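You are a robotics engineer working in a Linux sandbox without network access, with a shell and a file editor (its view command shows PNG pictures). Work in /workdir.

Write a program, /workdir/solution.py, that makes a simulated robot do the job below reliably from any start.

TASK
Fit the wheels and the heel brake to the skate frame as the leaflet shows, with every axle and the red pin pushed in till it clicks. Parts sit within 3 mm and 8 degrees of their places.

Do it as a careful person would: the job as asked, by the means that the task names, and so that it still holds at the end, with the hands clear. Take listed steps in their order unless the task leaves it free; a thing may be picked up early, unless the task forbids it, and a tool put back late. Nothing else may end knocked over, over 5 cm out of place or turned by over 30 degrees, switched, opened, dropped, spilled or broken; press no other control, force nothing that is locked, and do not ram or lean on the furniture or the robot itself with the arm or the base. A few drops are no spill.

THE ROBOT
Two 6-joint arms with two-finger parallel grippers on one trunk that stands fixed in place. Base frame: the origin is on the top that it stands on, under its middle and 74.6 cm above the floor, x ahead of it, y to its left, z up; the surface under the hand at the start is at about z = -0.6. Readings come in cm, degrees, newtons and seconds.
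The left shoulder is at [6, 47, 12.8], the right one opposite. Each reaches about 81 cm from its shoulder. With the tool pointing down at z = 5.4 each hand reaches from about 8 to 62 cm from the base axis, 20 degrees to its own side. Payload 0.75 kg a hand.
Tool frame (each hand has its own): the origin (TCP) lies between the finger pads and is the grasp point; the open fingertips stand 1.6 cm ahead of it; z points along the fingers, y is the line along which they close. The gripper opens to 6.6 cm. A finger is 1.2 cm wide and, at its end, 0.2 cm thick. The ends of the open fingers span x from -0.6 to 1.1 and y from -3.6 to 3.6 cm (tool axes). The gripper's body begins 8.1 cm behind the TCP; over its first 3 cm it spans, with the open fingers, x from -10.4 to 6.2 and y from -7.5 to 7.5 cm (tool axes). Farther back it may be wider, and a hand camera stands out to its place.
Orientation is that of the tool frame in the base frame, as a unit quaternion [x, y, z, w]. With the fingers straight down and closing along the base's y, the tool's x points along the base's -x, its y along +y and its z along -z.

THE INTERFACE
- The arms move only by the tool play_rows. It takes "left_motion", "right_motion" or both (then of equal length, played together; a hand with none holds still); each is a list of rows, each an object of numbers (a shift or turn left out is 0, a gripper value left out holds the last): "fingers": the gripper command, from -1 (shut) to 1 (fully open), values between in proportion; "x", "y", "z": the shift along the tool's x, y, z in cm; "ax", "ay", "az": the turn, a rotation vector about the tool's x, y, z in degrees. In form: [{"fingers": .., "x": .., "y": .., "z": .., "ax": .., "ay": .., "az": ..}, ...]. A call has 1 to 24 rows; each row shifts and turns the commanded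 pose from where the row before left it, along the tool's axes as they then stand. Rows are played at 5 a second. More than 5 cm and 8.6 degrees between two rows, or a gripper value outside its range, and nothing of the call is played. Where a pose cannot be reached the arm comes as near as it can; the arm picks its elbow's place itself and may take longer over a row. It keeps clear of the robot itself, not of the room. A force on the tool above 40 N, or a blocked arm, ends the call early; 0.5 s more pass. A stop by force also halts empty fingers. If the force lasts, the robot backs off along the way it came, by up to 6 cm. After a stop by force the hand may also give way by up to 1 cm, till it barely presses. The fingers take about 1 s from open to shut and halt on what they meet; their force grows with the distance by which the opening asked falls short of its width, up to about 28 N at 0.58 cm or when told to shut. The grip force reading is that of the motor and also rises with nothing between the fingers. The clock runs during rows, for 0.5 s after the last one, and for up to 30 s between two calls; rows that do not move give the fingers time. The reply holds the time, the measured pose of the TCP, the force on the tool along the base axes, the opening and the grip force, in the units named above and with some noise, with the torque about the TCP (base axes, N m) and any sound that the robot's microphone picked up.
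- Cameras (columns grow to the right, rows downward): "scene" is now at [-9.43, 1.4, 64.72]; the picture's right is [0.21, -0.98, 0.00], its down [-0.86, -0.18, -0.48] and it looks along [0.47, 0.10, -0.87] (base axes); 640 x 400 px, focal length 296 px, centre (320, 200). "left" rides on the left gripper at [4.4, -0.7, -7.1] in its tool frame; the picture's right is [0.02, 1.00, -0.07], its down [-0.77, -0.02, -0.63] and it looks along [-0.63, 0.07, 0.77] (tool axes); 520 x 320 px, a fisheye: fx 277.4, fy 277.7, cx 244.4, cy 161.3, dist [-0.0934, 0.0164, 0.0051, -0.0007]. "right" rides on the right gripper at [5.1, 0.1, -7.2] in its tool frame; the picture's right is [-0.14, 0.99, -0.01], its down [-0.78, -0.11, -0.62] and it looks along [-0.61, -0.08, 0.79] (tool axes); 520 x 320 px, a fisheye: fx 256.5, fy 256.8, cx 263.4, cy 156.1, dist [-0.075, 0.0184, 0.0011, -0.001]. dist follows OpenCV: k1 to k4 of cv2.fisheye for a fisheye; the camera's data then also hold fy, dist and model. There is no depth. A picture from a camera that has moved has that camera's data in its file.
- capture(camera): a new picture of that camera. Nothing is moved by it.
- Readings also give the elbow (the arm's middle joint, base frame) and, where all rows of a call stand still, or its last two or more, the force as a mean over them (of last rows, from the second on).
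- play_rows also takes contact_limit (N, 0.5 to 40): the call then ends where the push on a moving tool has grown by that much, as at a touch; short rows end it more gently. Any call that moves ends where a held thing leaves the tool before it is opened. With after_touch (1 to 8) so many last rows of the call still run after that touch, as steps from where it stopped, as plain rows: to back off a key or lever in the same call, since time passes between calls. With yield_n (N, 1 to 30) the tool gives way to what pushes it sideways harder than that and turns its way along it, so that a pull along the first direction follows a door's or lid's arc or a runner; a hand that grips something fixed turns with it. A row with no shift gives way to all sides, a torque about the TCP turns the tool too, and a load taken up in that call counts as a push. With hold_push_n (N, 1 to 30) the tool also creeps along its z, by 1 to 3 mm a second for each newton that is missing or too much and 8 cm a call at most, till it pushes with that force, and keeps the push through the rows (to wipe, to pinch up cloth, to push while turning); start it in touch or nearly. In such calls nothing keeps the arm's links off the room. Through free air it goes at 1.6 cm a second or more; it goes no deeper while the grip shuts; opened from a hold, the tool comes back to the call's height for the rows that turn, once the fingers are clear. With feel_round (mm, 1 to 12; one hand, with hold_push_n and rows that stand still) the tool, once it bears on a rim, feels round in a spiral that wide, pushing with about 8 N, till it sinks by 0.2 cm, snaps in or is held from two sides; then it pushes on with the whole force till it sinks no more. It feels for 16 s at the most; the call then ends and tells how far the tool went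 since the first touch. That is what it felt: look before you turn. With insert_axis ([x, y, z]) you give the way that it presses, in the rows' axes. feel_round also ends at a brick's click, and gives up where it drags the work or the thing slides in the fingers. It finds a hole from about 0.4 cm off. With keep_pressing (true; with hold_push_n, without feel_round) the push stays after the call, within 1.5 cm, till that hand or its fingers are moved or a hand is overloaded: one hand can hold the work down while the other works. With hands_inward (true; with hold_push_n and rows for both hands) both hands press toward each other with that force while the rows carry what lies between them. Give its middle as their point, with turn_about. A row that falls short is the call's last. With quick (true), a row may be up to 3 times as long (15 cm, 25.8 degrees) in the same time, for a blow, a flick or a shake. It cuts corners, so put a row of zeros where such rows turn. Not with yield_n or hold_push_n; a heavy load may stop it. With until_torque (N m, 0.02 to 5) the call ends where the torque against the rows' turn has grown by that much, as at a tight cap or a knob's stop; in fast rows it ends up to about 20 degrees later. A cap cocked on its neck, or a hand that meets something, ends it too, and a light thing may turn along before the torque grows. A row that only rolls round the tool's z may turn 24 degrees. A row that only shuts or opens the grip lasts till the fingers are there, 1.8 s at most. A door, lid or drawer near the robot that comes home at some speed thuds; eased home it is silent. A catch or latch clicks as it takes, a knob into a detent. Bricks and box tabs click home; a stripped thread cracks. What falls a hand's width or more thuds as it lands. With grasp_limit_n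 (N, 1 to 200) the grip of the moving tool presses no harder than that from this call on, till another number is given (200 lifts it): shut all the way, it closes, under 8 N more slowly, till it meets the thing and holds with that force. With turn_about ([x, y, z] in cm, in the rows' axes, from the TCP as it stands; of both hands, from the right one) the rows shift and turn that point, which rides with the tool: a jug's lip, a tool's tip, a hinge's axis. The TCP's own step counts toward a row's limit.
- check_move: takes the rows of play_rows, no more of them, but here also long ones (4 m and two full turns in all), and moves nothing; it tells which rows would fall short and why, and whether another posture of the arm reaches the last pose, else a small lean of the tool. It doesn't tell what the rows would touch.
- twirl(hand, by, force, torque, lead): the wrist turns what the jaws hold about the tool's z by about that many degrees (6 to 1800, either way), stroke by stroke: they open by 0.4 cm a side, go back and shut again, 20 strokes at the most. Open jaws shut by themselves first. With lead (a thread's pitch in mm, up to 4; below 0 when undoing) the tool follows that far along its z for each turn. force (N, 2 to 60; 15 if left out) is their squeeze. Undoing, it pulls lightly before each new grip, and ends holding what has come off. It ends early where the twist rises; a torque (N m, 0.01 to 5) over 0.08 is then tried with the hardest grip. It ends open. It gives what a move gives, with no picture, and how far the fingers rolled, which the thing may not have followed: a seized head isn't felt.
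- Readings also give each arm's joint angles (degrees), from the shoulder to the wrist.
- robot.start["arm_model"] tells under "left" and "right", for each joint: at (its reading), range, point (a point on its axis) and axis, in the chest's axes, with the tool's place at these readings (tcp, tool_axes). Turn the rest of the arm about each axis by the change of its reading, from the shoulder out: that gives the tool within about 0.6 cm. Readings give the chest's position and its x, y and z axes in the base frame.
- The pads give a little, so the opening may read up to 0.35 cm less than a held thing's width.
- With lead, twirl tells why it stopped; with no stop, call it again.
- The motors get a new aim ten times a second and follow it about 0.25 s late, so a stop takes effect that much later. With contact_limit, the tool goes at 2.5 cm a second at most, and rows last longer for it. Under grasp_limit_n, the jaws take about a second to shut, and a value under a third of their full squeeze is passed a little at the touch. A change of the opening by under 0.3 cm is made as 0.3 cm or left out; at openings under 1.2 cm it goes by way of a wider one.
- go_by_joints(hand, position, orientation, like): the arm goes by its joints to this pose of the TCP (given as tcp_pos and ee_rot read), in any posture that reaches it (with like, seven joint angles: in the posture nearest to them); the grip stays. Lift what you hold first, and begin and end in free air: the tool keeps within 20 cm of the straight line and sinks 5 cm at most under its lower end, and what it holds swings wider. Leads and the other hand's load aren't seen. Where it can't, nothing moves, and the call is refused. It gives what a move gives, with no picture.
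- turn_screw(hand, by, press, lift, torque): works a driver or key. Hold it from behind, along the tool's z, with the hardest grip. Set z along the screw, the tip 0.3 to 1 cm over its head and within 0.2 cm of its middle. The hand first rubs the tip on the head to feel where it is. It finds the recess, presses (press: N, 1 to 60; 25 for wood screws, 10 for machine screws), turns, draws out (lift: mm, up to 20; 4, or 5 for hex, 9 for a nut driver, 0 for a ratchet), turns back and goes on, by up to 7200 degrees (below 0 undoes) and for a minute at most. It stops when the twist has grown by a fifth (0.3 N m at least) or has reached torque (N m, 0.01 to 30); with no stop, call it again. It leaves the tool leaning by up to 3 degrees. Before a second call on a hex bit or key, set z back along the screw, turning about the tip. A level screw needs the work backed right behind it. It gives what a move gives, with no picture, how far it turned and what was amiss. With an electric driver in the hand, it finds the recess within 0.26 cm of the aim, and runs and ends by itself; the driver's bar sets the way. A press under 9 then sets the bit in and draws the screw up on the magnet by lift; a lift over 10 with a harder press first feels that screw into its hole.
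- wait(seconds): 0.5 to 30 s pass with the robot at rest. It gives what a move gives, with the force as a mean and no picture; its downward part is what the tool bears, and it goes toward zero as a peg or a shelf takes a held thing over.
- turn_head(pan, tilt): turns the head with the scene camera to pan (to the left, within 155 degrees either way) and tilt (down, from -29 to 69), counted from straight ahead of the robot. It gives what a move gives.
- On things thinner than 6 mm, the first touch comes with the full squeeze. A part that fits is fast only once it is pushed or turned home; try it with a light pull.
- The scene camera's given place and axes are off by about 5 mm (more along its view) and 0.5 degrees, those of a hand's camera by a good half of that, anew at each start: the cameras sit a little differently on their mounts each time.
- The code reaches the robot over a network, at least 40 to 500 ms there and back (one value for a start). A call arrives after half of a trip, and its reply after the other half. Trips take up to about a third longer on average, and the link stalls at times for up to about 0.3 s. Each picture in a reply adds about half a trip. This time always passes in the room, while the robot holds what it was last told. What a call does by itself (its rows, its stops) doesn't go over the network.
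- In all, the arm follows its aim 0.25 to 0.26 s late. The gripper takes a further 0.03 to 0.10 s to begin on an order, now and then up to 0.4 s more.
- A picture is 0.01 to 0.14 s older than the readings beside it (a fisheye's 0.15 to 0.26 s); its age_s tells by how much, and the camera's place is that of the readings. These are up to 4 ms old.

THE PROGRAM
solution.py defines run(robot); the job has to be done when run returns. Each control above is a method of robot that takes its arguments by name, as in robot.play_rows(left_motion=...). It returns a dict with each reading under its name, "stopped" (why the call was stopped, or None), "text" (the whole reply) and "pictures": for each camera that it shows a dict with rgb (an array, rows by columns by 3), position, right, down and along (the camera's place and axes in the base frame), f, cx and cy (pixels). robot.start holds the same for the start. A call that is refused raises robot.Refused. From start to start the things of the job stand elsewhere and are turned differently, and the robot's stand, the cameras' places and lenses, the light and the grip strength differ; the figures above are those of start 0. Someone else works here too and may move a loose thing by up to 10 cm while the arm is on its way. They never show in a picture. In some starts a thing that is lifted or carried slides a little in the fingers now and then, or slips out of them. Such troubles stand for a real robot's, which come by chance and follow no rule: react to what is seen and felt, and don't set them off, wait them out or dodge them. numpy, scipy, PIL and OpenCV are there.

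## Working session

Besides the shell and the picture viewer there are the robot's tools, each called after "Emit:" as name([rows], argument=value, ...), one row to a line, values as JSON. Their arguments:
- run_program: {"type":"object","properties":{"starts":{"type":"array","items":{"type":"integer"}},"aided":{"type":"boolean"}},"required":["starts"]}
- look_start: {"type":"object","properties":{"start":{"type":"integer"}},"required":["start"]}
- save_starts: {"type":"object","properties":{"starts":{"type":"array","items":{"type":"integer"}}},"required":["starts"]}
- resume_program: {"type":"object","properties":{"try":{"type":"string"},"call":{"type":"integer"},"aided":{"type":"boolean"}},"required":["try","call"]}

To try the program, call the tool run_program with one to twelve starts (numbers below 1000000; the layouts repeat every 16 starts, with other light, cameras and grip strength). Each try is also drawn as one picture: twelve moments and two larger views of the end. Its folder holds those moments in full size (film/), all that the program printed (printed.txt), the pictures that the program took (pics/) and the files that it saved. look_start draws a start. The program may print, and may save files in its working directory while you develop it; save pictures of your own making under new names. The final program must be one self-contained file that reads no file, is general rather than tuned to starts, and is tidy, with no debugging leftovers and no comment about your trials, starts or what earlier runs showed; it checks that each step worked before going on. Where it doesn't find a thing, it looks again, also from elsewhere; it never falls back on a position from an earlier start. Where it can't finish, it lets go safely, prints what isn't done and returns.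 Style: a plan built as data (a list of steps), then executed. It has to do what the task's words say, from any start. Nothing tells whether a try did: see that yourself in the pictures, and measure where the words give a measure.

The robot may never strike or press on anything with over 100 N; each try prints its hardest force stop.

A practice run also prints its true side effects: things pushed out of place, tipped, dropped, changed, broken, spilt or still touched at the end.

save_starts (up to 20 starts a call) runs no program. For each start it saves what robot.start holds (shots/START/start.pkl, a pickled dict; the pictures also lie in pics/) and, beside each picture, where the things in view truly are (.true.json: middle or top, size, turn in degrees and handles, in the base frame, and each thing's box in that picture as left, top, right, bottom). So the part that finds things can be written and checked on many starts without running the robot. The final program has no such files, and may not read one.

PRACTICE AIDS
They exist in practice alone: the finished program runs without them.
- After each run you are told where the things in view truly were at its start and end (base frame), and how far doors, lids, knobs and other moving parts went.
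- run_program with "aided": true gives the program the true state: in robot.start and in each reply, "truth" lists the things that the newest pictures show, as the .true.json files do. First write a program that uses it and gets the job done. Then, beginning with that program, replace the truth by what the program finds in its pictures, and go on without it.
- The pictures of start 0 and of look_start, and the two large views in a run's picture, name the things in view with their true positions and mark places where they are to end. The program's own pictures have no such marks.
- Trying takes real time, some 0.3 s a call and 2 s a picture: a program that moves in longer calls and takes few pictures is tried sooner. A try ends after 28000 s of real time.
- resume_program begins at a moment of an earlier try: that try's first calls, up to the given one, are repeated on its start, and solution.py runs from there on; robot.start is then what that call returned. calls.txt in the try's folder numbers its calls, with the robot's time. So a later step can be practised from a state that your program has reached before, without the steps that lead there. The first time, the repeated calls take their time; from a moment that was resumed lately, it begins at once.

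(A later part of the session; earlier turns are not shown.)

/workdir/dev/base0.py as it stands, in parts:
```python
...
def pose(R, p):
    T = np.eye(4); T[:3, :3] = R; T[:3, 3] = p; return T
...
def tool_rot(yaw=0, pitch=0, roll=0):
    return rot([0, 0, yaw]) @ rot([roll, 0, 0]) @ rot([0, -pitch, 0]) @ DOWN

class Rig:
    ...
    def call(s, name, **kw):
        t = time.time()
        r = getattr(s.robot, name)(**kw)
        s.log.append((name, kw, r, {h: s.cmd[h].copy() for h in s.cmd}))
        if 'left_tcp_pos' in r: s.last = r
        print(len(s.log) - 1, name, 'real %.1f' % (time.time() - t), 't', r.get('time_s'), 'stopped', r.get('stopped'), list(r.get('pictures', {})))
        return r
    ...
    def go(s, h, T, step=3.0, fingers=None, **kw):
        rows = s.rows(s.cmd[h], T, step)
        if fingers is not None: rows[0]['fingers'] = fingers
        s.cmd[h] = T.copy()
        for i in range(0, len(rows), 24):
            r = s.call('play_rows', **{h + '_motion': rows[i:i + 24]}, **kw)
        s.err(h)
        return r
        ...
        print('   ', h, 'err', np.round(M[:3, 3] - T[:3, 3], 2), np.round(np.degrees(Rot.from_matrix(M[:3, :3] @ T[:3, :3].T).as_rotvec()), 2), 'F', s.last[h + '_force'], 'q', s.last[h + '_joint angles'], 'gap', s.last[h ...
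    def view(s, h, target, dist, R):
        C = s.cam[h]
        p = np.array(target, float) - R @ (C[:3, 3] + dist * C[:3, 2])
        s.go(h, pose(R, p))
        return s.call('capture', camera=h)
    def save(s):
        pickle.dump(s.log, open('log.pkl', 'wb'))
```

View /workdir/runs/003_start0/film.png

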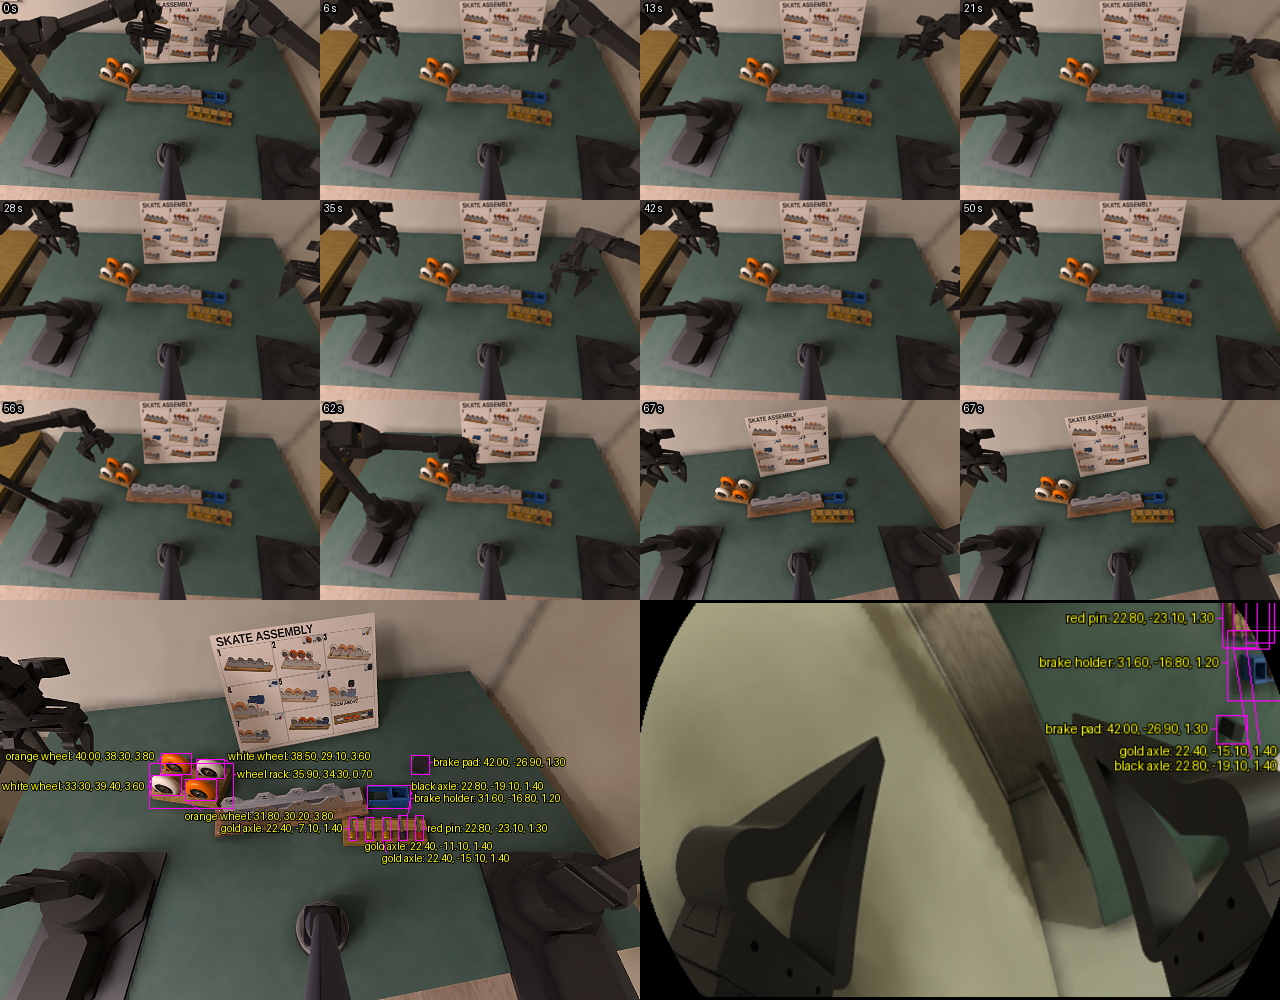

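```bash
cd /workdir; python3 -c "
import pickle
L=pickle.load(open('runs/003_start0/log.pkl','rb'))
for i in (4,5,7): print(i,[l for l in L[i][2]['text'].split('\n') if not l.startswith(('left_','chest','head'))])
print(L[6][2]['text'],L[6][2]['taken']); print(L[53][2]['truth'])
"; head -8 runs/003_start0/calls.txt | cut -c1-200; ls runs/003_start0/film
```

```text
4 ['time_s: 5.8', 'right_tcp_pos: [33.25, -11.49, 23.41]', 'right_ee_rot: [-0.005, 1.0, -0.008, -0.007]', 'right_force: [1.3, 1.5, 1.6]', 'right_ft_torque: [-0.07, 0.01, 0.0]', 'right_finger_gap: 6.59', 'right_gripper_force: 0.0', 'right_joint angles: [52.5, 19.2, 0.0, 62.8, 0.1, 99.3, 51.9]', 'right_elbow: [15.39, -34.71, 39.18]', "left joints allow a turn about the tool's z of: [180.0, -170.0]"]
5 ['time_s: 7.7', 'right_tcp_pos: [48.27, -9.5, 23.07]', 'right_ee_rot: [-0.084, 0.99, 0.016, 0.108]', 'right_force: [-4.2, -3.3, -0.8]', 'right_ft_torque: [0.11, -0.03, -0.02]', 'right_finger_gap: 6.59', 'right_gripper_force: 0.1', 'right_joint angles: [43.8, 47.9, 0.0, 14.2, -6.6, 107.0, 31.5]', 'right_elbow: [24.9, -28.81, 28.5]', 'right hand out of reach, approached as far as the arm can: row 6 (row 6: the arm is stretched; short by 2.3 cm and 2.0 degrees)', "right joints allow a turn about the tool's z of: [140.0, -200.0]"]
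7 ['time_s: 8.9', 'right_tcp_pos: [48.28, -9.53, 23.02]', 'right_ee_rot: [-0.084, 0.991, 0.015, 0.108]', 'right_force: [-2.8, -3.5, -0.5]', 'right_ft_torque: [0.06, 0.05, 0.0]', 'right_finger_gap: 6.59', 'right_gripper_force: 0.2', 'right_joint angles: [43.8, 47.0, 0.0, 16.0, -6.6, 106.1, 31.6]', 'right_elbow: [24.79, -29.0, 28.91]', 'right hand out of reach, approached as far as the arm can: row 1 (row 1: the arm is stretched; short by 2.6 cm and 0.0 degrees)', "right joints allow a turn about the tool's z of: [140.0, -200.0]"]
taken 
[{'name': 'white wheel', 'centre': [38.5, 29.1, 3.6], 'size': [7.2, 7.2, 3.0], 'yaw': 81.0, 'tilt': 90, 'foot_top_z': [-0.5, 7.6]}, {'name': 'orange wheel', 'centre': [31.8, 30.2, 3.8], 'size': [7.6, 7.6, 3.0], 'yaw': 81.0, 'tilt': 90, 'foot_top_z': [-0.3, 7.9]}, {'name': 'orange wheel', 'centre': [40.0, 38.3, 3.8], 'size': [7.6, 7.6, 3.0], 'yaw': -100.0, 'tilt': 90, 'foot_top_z': [-0.1, 7.7]}, {'name': 'white wheel', 'centre': [33.3, 39.4, 3.6], 'size': [7.2, 7.2, 3.0], 'yaw': 81.0, 'tilt': 90, 'foot_top_z': [-0.5, 7.6]}, {'name': 'brake holder', 'centre': [31.6, -16.8, 1.2], 'size': [9.9, 3.7, 4.6], 'yaw': -91.0, 'tilt': 90, 'foot_top_z': [-0.6, 3.1]}, {'name': 'brake pad', 'centre': [42.0, -26.9, 1.3], 'size': [3.6, 3.8, 3.0], 'yaw': -109.0, 'tilt': 90, 'foot_top_z': [-0.6, 3.2]}, {'name': 'gold axle', 'centre': [22.4, -7.1, 1.4], 'size': [1.6, 1.6, 5.7], 'yaw': -90.0, 'tilt': 90, 'foot_top_z': [0.6, 2.2]}, {'name': 'gold axle', 'centre': [22.4, -11.1, 1.4], 'size': [1.6, 1.6, 5.7], 'yaw': -90.0, 'tilt': 90, 'foot_top_z': [0.6, 2.2]}, {'name': 'gold axle', 'centre': [22.4, -15.1, 1.4], 'size': [1.6, 1.6, 5.7], 'yaw': -90.0, 'tilt': 90, 'foot_top_z': [0.6, 2.2]}, {'name': 'black axle', 'centre': [22.8, -19.1, 1.4], 'size': [1.6, 1.6, 6.4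], 'yaw': -90.0, 'tilt': 90, 'foot_top_z': [0.6, 2.2]}, {'name': 'red pin', 'centre': [22.8, -23.1, 1.3], 'size': [1.4, 1.4, 6.4], 'yaw': -90.0, 'tilt': 90, 'foot_top_z': [0.6, 2.0]}, {'name': 'wheel rack', 'centre': [35.9, 34.3, 0.7], 'size': [18.0, 11.2, 2.6], 'yaw': -99.0, 'tilt': 0, 'foot_top_z': [-0.6, 2.0]}]
1 0.8 s play_rows
2 1.7 s play_rows
3 2.7 s play_rows
4 5.8 s play_rows
5 7.7 s play_rows
6 7.9 s capture
7 8.9 s play_rows
8 9.2 s capture
00_0s.png
01_6s.png
02_13s.png
03_21s.png
04_28s.png
05_35s.png
06_42s.png
07_50s.png
08_56s.png
09_62s.png
10_67s.png
11_67s.png
```

```bash
cd /workdir; cat > dev/mont.py <<'EOF'
import sys,cv2,numpy as np
# usage: mont.py out cols scale flip files...
out,cols,sc,flip=sys.argv[1],int(sys.argv[2]),float(sys.argv[3]),int(sys.argv[4])
ims=[]
for f in sys.argv[5:]:
    im=cv2.imread(f)
    if flip and 'scene' not in f: im=np.ascontiguousarray(im[::-1,::-1])
    im=cv2.resize(im,None,fx=sc,fy=sc,interpolation=cv2.INTER_CUBIC if sc>=1 else cv2.INTER_AREA)
    cv2.putText(im,f.split('/')[-1][:-4],(4,14),0,0.5,(0,255,255),1); ims.append(im)
h=max(i.shape[0] for i in ims); w=max(i.shape[1] for i in ims)
rows=(len(ims)+cols-1)//cols
M=np.zeros((rows*h,cols*w,3),np.uint8)
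for k,i in enumerate(ims): M[k//cols*h:k//cols*h+i.shape[0],k%cols*w:k%cols*w+i.shape[1]]=i
cv2.imwrite(out,M)
EOF
ls runs/003_start0/pics/*left.png; python3 dev/mont.py /tmp/a.png 2 1.6 1 $(ls runs/003_start0/pics/*left.png | tail -4)
```

```text
runs/003_start0/pics/000_left.png
runs/003_start0/pics/051_left.png
runs/003_start0/pics/054_left.png
runs/003_start0/pics/056_left.png
runs/003_start0/pics/059_left.png
```

View /tmp/a.png

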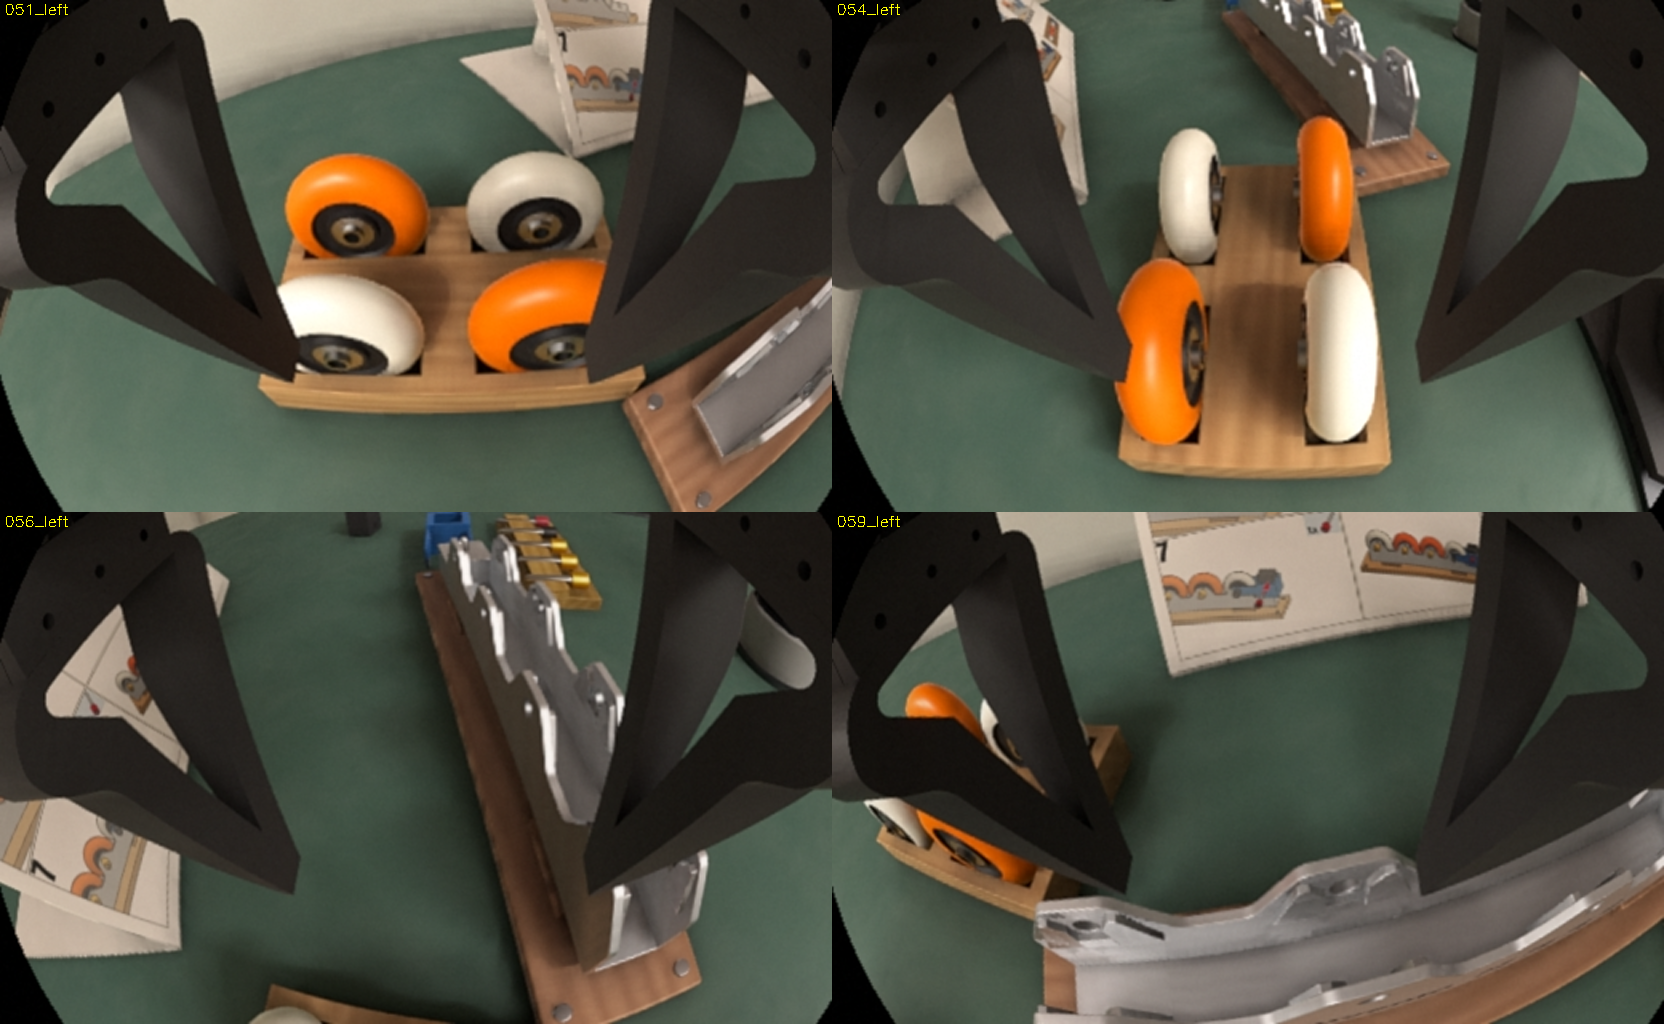

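```bash
cd /workdir; cat >> dev/base0.py <<'EOF'

class Kin:
    def __init__(s, start, h):
        m = start['arm_model'][h]; c = np.array(start['chest position'], float)
        s.idx = [0, 1, 3, 4, 5, 6]
        s.at = np.array(m['at'])[s.idx]; s.pt = np.array(m['point'])[s.idx] + c
        s.ax = np.array(m['axis'])[s.idx]; s.ax /= np.linalg.norm(s.ax, axis=1)[:, None]
        s.rng = np.array(m['range'])[s.idx]
        s.T0 = pose(Rot.from_matrix(np.array(m['tool_axes']).T).as_matrix(), np.array(m['tcp']) + c)
    def fk(s, q, jac=False):
        T = np.eye(4); A = []; P = []
        Rs = Rot.from_rotvec(s.ax * np.radians(q - s.at)[:, None]).as_matrix()
        for R, a, p in zip(Rs, s.ax, s.pt):
            A.append(T[:3, :3] @ a); P.append(T[:3, :3] @ p + T[:3, 3])
            T = T @ pose(R, p - R @ p)
        T = T @ s.T0
        if jac: return T, np.vstack([np.cross(A, T[:3, 3] - np.array(P)).T, np.array(A).T])
        return T
    def ik(s, T, q):
        q = np.array(q, float)
        for i in range(60):
            F, J = s.fk(q, True)
            e = np.r_[T[:3, 3] - F[:3, 3], 20 * Rot.from_matrix(T[:3, :3] @ F[:3, :3].T).as_rotvec()]
            if np.linalg.norm(e) < 0.01: return q
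            J[3:] *= 20
            d = np.degrees(np.linalg.solve(J.T @ J + 0.5 * np.eye(6), J.T @ e))
            q = np.clip(q + d * min(1, 20 / abs(d).max()), s.rng[:, 0] + 2, s.rng[:, 1] - 2); q[2] = max(q[2], 22)
        return None
EOF
python3 - <<'EOF'
import sys; sys.path.insert(0,'/workdir/dev')
from base0 import *
L=pickle.load(open('/workdir/runs/003_start0/log.pkl','rb'))
st=L[0][2]
for h in ('left','right'):
    K=Kin(st,h); E=[]
    print(np.linalg.norm(np.diff(K.pt,axis=0),axis=1), np.linalg.norm(K.T0[:3,3]-K.pt[4]), np.linalg.norm(K.pt[2]-K.pt[4]))
    for e in L:
        r=e[2]
        if h+'_tcp_pos' not in r: continue
        T=K.fk(np.array(r[h+'_joint angles'])[K.idx])
        E.append(np.r_[T[:3,3]-r[h+'_tcp_pos'],np.degrees(Rot.from_matrix(T[:3,:3]@Rot.from_quat(r[h+'_ee_rot']).as_matrix().T).as_rotvec())])
    print(np.round(np.abs(E).max(0),2))
def bp(p,u,v,z):
    d=p['along']+p['right']*(u-p['cx'])/p['f']+p['down']*(v-p['cy'])/p['f']
    return p['position']+d*(z-p['position'][2])/d[2]
import json
C={0:((378,302),(608,308)),1:((1288,256),(1521,289)),2:((402,930),(597,978)),3:((1375,865),(1556,913)),4:((367,380),(556,346)),5:((1347,279),(1535,329)),6:((337,909),(575,954)),7:((1304,842),(1528,894)),8:((417,251),(634,294)),9:((1406,283),(1614,285)),10:((388,916),(630,894)),11:((1338,883),(1533,914)),12:((373,305),(547,266)),13:((1335,262),(1558,303)),14:((428,853),(609,932)),15:((1285,854),(1508,897))}
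for s,(a,b) in C.items():
    st=pickle.load(open(f'/workdir/shots/{s}/start.pkl','rb')); p=st['pictures']['scene']
    t=json.load(open(f'/workdir/shots/{s}/pics/000_scene.true.json'))['things']
    z=[x for x in t if x['name']=='axle rest'][0]['foot_top_z'][0]
    A,B=[bp(p,(u%960)/1.5,(v%600)/1.5,z+1.2) for u,v in (a,b)]
    d=(B-A)/np.linalg.norm(B-A); n=np.array([-d[1],d[0],0])
    toe=A+d*5+n*1; heel=A+d*29+n*1
    g=[np.hypot(x['centre'][0]-6,x['centre'][1]-47) for x in t if x['name']=='gold axle']
    print(s,np.round(A[:2],1),np.round(B[:2],1),'len %.1f yaw %.0f'%(np.linalg.norm(B-A),np.degrees(np.arctan2(n[1],n[0]))),'R->toe %.0f R->heel %.0f L->heel %.0f L->toe %.0f'%(np.hypot(toe[0]-6,toe[1]+47),np.hypot(heel[0]-6,heel[1]+47),np.hypot(heel[0]+4*n[0]-6,heel[1]+4*n[1]-47),np.hypot(toe[0]-6,toe[1]-47)),'L->gold',np.round(g),'f',p['f'],p['position'])
EOF
```

```text
[ 4.8        30.58884437 19.99893997  9.99946999 10.48276681] 19.975147058282197 29.998409957862766
[0.04 0.02 0.05 0.09 0.12 0.08]
[ 4.8        30.59111636 19.99294125 10.00320449 10.47276945] 19.975319772158848 29.996143085403496
[0.05 0.04 0.05 0.11 0.14 0.16]
0 [21.4 25.2] [ 28.2 -11.9] len 37.7 yaw 10 R->toe 70 R->heel 49 L->heel 56 L->toe 32 L->gold [57. 60. 64.] f 296.5 [-9.43  1.4  64.72]
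1 [33.4 26.1] [ 28.4 -11.2] len 37.6 yaw -8 R->toe 73 R->heel 51 L->heel 58 L->toe 38 L->gold [70. 73. 77.] f 319.6 [-9.3   0.21 64.71]
2 [31.4 19.3] [ 24.4 -17.4] len 37.3 yaw -11 R->toe 66 R->heel 43 L->heel 62 L->toe 42 L->gold [55. 59. 63.] f 265.0 [-8.43  0.66 65.7 ]
3 [21.3 37. ] [29.4 -0.1] len 38.0 yaw 12 R->toe 81 R->heel 60 L->heel 46 L->toe 23 L->gold [69. 57. 65.] f 244.1 [-10.14   3.35  64.76]
4 [24.9 19.1] [ 30.2 -18.2] len 37.8 yaw 8 R->toe 65 R->heel 45 L->heel 62 L->toe 39 L->gold [74. 78. 82.] f 246.9 [-8.25 -0.47 65.92]
5 [33.2 27. ] [ 28.  -10.4] len 37.8 yaw -8 R->toe 74 R->heel 51 L->heel 57 L->toe 37 L->gold [61. 65. 73.] f 265.2 [-8.99  1.17 65.13]
6 [21.6 33.3] [23.3 -4.7] len 38.1 yaw 2 R->toe 77 R->heel 54 L->heel 48 L->toe 25 L->gold [64. 68. 71.] f 309.1 [-9.19  1.75 65.04]
7 [32.4 29.5] [27.5 -8. ] len 37.8 yaw -7 R->toe 76 R->heel 53 L->heel 54 L->toe 35 L->gold [62. 65. 68.] f 309.7 [-9.41  0.89 64.66]
8 [30.2 20.6] [ 29.  -17.5] len 38.1 yaw -2 R->toe 67 R->heel 46 L->heel 62 L->toe 40 L->gold [62. 66. 70.] f 288.2 [-9.62  1.27 64.52]
9 [31.8 12.9] [ 36.6 -24.4] len 37.6 yaw 7 R->toe 62 R->heel 44 L->heel 71 L->toe 48 L->gold [71. 75. 78.] f 282.2 [-9.11  0.97 64.97]
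10 [24.1 16.9] [ 30.7 -20.2] len 37.7 yaw 10 R->toe 62 R->heel 43 L->heel 64 L->toe 40 L->gold [72. 76. 80.] f 319.2 [-9.17  0.49 64.85]
11 [27.8 32.6] [31.1 -4.5] len 37.3 yaw 5 R->toe 78 R->heel 57 L->heel 52 L->toe 30 L->gold [51. 54. 58.] f 271.3 [-9.22  1.89 65.06]
12 [28.9 15.1] [ 33.  -21.8] len 37.1 yaw 6 R->toe 62 R->heel 43 L->heel 68 L->toe 44 L->gold [74. 78. 81.] f 243.6 [-9.28 -1.   64.79]
13 [35.  25.5] [ 32.7 -11.2] len 36.8 yaw -4 R->toe 74 R->heel 52 L->heel 60 L->toe 40 L->gold [59. 63. 71.] f 320.9 [-8.94  1.1  64.85]
14 [28.5 24.9] [ 22.3 -12.2] len 37.7 yaw -9 R->toe 71 R->heel 47 L->heel 56 L->toe 35 L->gold [62. 65. 69.] f 254.0 [-9.78  1.96 64.53]
15 [33.5 28.8] [27.1 -8.6] len 38.0 yaw -10 R->toe 76 R->heel 53 L->heel 55 L->toe 36 L->gold [57. 68. 65.] f 306.1 [-9.31  0.35 64.72]
```

```bash
cd /workdir; python3 - <<'EOF'
import re
s=open('dev/base0.py').read()
s=s.replace("""        s.go(h, pose(R, p))
        return""","""        K = Kin(s.robot.start, h)
        if K.ik(pose(R, p), np.array(s.last[h + '_joint angles'])[K.idx]) is None:
            print('unreachable', p); return
        if up:
            A = s.cmd[h].copy(); A[2, 3] = max(A[2, 3], up); s.go(h, A)
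            s.go(h, pose(R, [p[0], p[1], max(p[2], up)]))
        s.go(h, pose(R, p))
        s.call('wait', seconds=0.5)
        return""").replace("def view(s, h, target, dist, R):","def view(s, h, target, dist, R, up=0):")
s=s.replace("print(len(s.log) - 1, name,","if name == 'capture' or r.get('stopped') or 'reach' in r['text']: print(len(s.log) - 1, name,")
open('dev/base0.py','w').write(s)
EOF
cat > dev/e1.py <<'EOF'

def run(robot):
    g = Rig(robot)
    try:
        g.go('left', pose(tool_rot(), [25, 45, 25]))
        n = np.array([np.cos(np.radians(-24)), np.sin(np.radians(-24)), 0]); u = np.array([-n[1], n[0], 0])
        c = np.array([51.8, -11.7, 0])
        for z, back in ((20, -1.0), (13, -3.5), (6, -6.0)):
            for a in (-12, 0, 12):
                r = g.view('right', c + n * back + u * a + [0, 0, z], 15, tool_rot(-24, 15 if z > 10 else -10))
        g.go('right', pose(tool_rot(), [25, -10, 22]))
        A = np.array([31.4, 19.3, 0]); B = np.array([24.4, -17.4, 0]); d = (B - A) / np.linalg.norm(B - A); n = np.array([-d[1], d[0], 0])
        F = lambda a, b, z: A + a * d + b * n + [0, 0, z]
        g.view('right', F(29, 3.5, 5), 16, tool_rot(-11, -39), 16)
        g.view('right', F(33, 3.5, 4), 14, tool_rot(-11, 0), 16)
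        g.view('right', F(28, 3.5, 6), 13, tool_rot(-11, 10), 16)
        g.view('right', F(30, 2, 5), 13, tool_rot(-11, 35), 16)
        g.view('right', F(20, 2, 5), 13, tool_rot(-11, 35), 16)
        g.view('right', F(32, 3.5, 5), 15, tool_rot(79, 0), 16)
        H = [29.2, -24.9, 1.4]
        g.view('right', H, 14, tool_rot(-48, -39), 16)
        g.view('right', H, 14, tool_rot(-48, 0), 16)
        g.view('right', H, 14, tool_rot(-48, 22), 16)
        g.view('right', H, 15, tool_rot(42, 0), 16)
        g.view('right', H, 15, tool_rot(-110, -15), 16)
        P = [27.5, -36.7, 1.4]
        g.view('right', P, 13, tool_rot(-16, 10), 16)
        g.view('right', P, 13, tool_rot(74, 10), 16)
        X = [9.2, -19.4, 1.5]
        g.view('right', X, 13, tool_rot(-18, -39), 16)
        g.view('right', X, 13, tool_rot(-18, 0), 16)
        g.view('right', X, 14, tool_rot(72, 10), 16)
        g.go('right', pose(tool_rot(), [20, -25, 25]))
        g.go('right', pose(tool_rot(), [25, -45, 25]))
        g.view('left', F(6, 2, 5), 13, tool_rot(-11, 35), 16)
        g.view('left', F(5, 3.5, 6), 12, tool_rot(-11, 5), 16)
        g.view('left', F(8, 3.5, 6), 14, tool_rot(-11, -39), 16)
        g.view('left', F(4, 3.5, 5), 14, tool_rot(-101, 20), 16)
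        g.go('left', pose(tool_rot(), [30, 35, 25]))
        g.go('left', pose(tool_rot(), [25, 45, 25]))
        r = g.call('turn_head', pan=0, tilt=58)
        r = g.call('capture', camera='scene')
    finally:
        g.save()
EOF
cat dev/base0.py dev/e1.py > solution.py
```

```text
(no output)
```

Emit:
run_program(starts=[2], aided=true)

```text
start 2: the program ran to its end; ended at 194 s after 124 calls; force stops 0; side effects: none; picture: runs/004_start2/film.png
truly, at the start (base frame, cm): white wheel middle [47.8, 18.5, 3.7], turned 58.0 degrees; orange wheel middle [42.2, 22.2, 3.9], turned -122.0 degrees; orange wheel middle [52.7, 26.2, 3.9], turned 58.0 degrees; white wheel middle [47.0, 29.9, 3.7], turned 58.0 degrees; brake holder middle [29.2, -24.9, 1.4], turned -138.0 degrees; brake pad middle [27.5, -36.7, 1.4], turned -106.0 degrees; gold axle middle [12.6, -7.9, 1.5], turned -108.0 degrees; gold axle middle [11.4, -11.7, 1.5], turned -108.0 degrees; gold axle middle [10.1, -15.5, 1.5], turned -108.0 degrees; black axle middle [9.2, -19.4, 1.5], turned -108.0 degrees; red pin middle [8.0, -23.2, 1.4], turned -108.0 degrees; skate leaflet middle [51.8, -11.7, 12.8], turned -114.0 degrees; wheel rack middle [47.4, 24.2, 0.8], turned -122.0 degrees; axle rest middle [9.9, -15.4, 0.6], turned -108.0 degrees
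truly, at the end (base frame, cm): white wheel middle [47.8, 18.5, 3.7], turned 58.0 degrees; orange wheel middle [42.2, 22.2, 3.9], turned -122.0 degrees; orange wheel middle [52.7, 26.2, 3.9], turned 58.0 degrees; white wheel middle [47.0, 29.9, 3.7], turned 58.0 degrees; brake holder middle [29.2, -24.9, 1.4], turned -138.0 degrees; brake pad middle [27.5, -36.7, 1.4], turned -106.0 degrees; gold axle middle [12.6, -7.9, 1.5], turned -108.0 degrees; gold axle middle [11.4, -11.7, 1.5], turned -108.0 degrees; gold axle middle [10.1, -15.5, 1.5], turned -108.0 degrees; black axle middle [9.2, -19.4, 1.5], turned -108.0 degrees; red pin middle [8.0, -23.2, 1.4], turned -108.0 degrees; wheel rack middle [47.4, 24.2, 0.8], turned -122.0 degrees; axle rest middle [9.9, -15.4, 0.6], turned -108.0 degrees
.3] gap 6.59
    right err [0.08 0.19 0.43] [ 0.71 -0.85  0.21] F [0.1, -0.5, 3.5] q [89.2, -15.7, 0.0, 142.5, -5.4, 43.0, 20.6] gap 6.59
98 capture real 0.6 t None stopped None ['right']
    right err [-0.4  -0.25 -0.1 ] [-0.11 -0.23  0.69] F [-2.4, -2.7, -3.8] q [58.2, -19.3, 0.0, 105.9, -0.2, 93.4, 57.4] gap 6.59
    right err [-0.21  0.08 -0.01] [ 0.46 -0.23 -0.34] F [0.4, 0.2, 1.7] q [5.8, -32.2, 0.0, 115.3, 0.5, 96.8, 6.1] gap 6.59
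    left err [ 0.01 -0.04 -0.15] [-0.92 -0.11  0.23] F [4.1, -1.4, 3.2] q [5.2, -31.8, 0.0, 115.3, 0.9, 96.4, 5.5] gap 6.59
    left err [-0.08  0.39  0.03] [0.16 0.04 0.22] F [-2.5, 3.5, -0.6] q [69.3, -1.3, 0.0, 111.8, -36.3, 55.6, 75.8] gap 6.59
    left err [ 0.1  -0.24  0.57] [-0.61 -0.39  0.23] F [-1.0, -0.1, 3.1] q [69.4, 6.9, 0.0, 119.1, -45.8, 43.2, 90.1] gap 6.59
105 capture real 0.6 t None stopped None ['left']
    left err [ 0.07  0.26 -0.72] [0.78 0.09 0.53] F [0.9, -0.4, -4.3] q [69.3, -0.1, 0.0, 111.9, -36.9, 55.2, 76.7] gap 6.59
    left err [-0.24  0.04  0.13] [-0.35 -0.38 -0.27] F [-3.7, 4.4, -2.1] q [52.9, 11.1, 0.0, 88.6, -3.4, 76.1, 42.3] gap 6.59
    left err [-0.07 -0.36  0.57] [-0.7  -0.46 -0.4 ] F [0.5, -0.7, 2.7] q [52.9, 15.2, 0.0, 96.3, -3.6, 64.1, 43.0] gap 6.59
110 capture real 0.6 t None stopped None ['left']
    left err [-0.19 -0.02 -0.87] [0.86 0.43 0.13] F [-0.6, -1.0, -3.0] q [52.9, 12.6, 0.0, 88.4, -3.5, 76.2, 42.6] gap 6.59
112 play_rows real 0.8 t 174.3 stopped None []
    left err [-0.22  0.12  0.15] [-1.01 -2.98 -0.31] F [-9.4, 8.8, -3.3] q [44.2, 47.4, 0.0, 35.7, 23.5, 125.7, 41.6] gap 6.59
    left err [-0.02 -0.1   0.6 ] [-1.16 -3.07 -0.03] F [1.2, -0.6, 1.4] q [44.1, 47.4, 0.0, 45.0, 21.4, 116.7, 37.5] gap 6.59
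115 capture real 0.6 t None stopped None ['left']
    left err [-0.19  0.16 -0.67] [-0.32 -2.32 -0.29] F [-3.4, 3.2, -3.5] q [44.1, 48.0, 0.0, 36.5, 23.4, 125.3, 41.4] gap 6.59
    left err [-0.16  0.13 -0.43] [-0.61 -2.31 -0.04] F [5.7, -4.6, 0.3] q [37.6, 2.7, 0.0, 103.2, 18.7, 64.0, -70.7] gap 6.59
    left err [ 0.13 -0.06  0.34] [-1.11 -3.18 -0.13] F [0.2, -1.3, 2.4] q [37.6, 7.3, 0.0, 110.7, 21.5, 51.6, -75.9] gap 6.59
120 capture real 0.5 t None stopped None ['left']
    left err [-0.92  0.22 -1.18] [-0.92 -2.18 -0.46] F [0.1, -0.9, -3.1] q [27.2, -20.4, 0.0, 109.0, -0.2, 89.1, 26.6] gap 6.59
    left err [-0.73  0.31 -1.12] [-1.26 -3.21  0.11] F [2.6, -1.7, 1.3] q [4.1, -35.6, 0.0, 119.5, 1.1, 92.8, 4.2] gap 6.59
124 capture real 0.5 t None stopped None ['scene']
```

```bash
cd /workdir; grep -n unreach runs/004_start2/printed.txt; F=($(ls runs/004_start2/pics/*right.png | tail -n +2)); echo ${#F[@]}; python3 dev/mont.py /tmp/a.png 3 1.25 1 ${F[@]:0:9}; python3 dev/mont.py /tmp/b.png 2 1.7 1 ${F[@]:9:6};  python3 dev/mont.py /tmp/c.png 3 1.25 1 ${F[@]:15:10}; python3 dev/mont.py /tmp/d.png 2 1.7 1 $(ls runs/004_start2/pics/*left.png | tail -4)
```

```text
4:unreachable [47.49145052 -8.91930656 24.12384627]
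5:unreachable [52.37229023  2.04323893 24.12384627]
10:unreachable [50.08842659  3.06008054 17.12384627]
15:unreachable [49.74481029  3.21306837 11.45629023]
21
```

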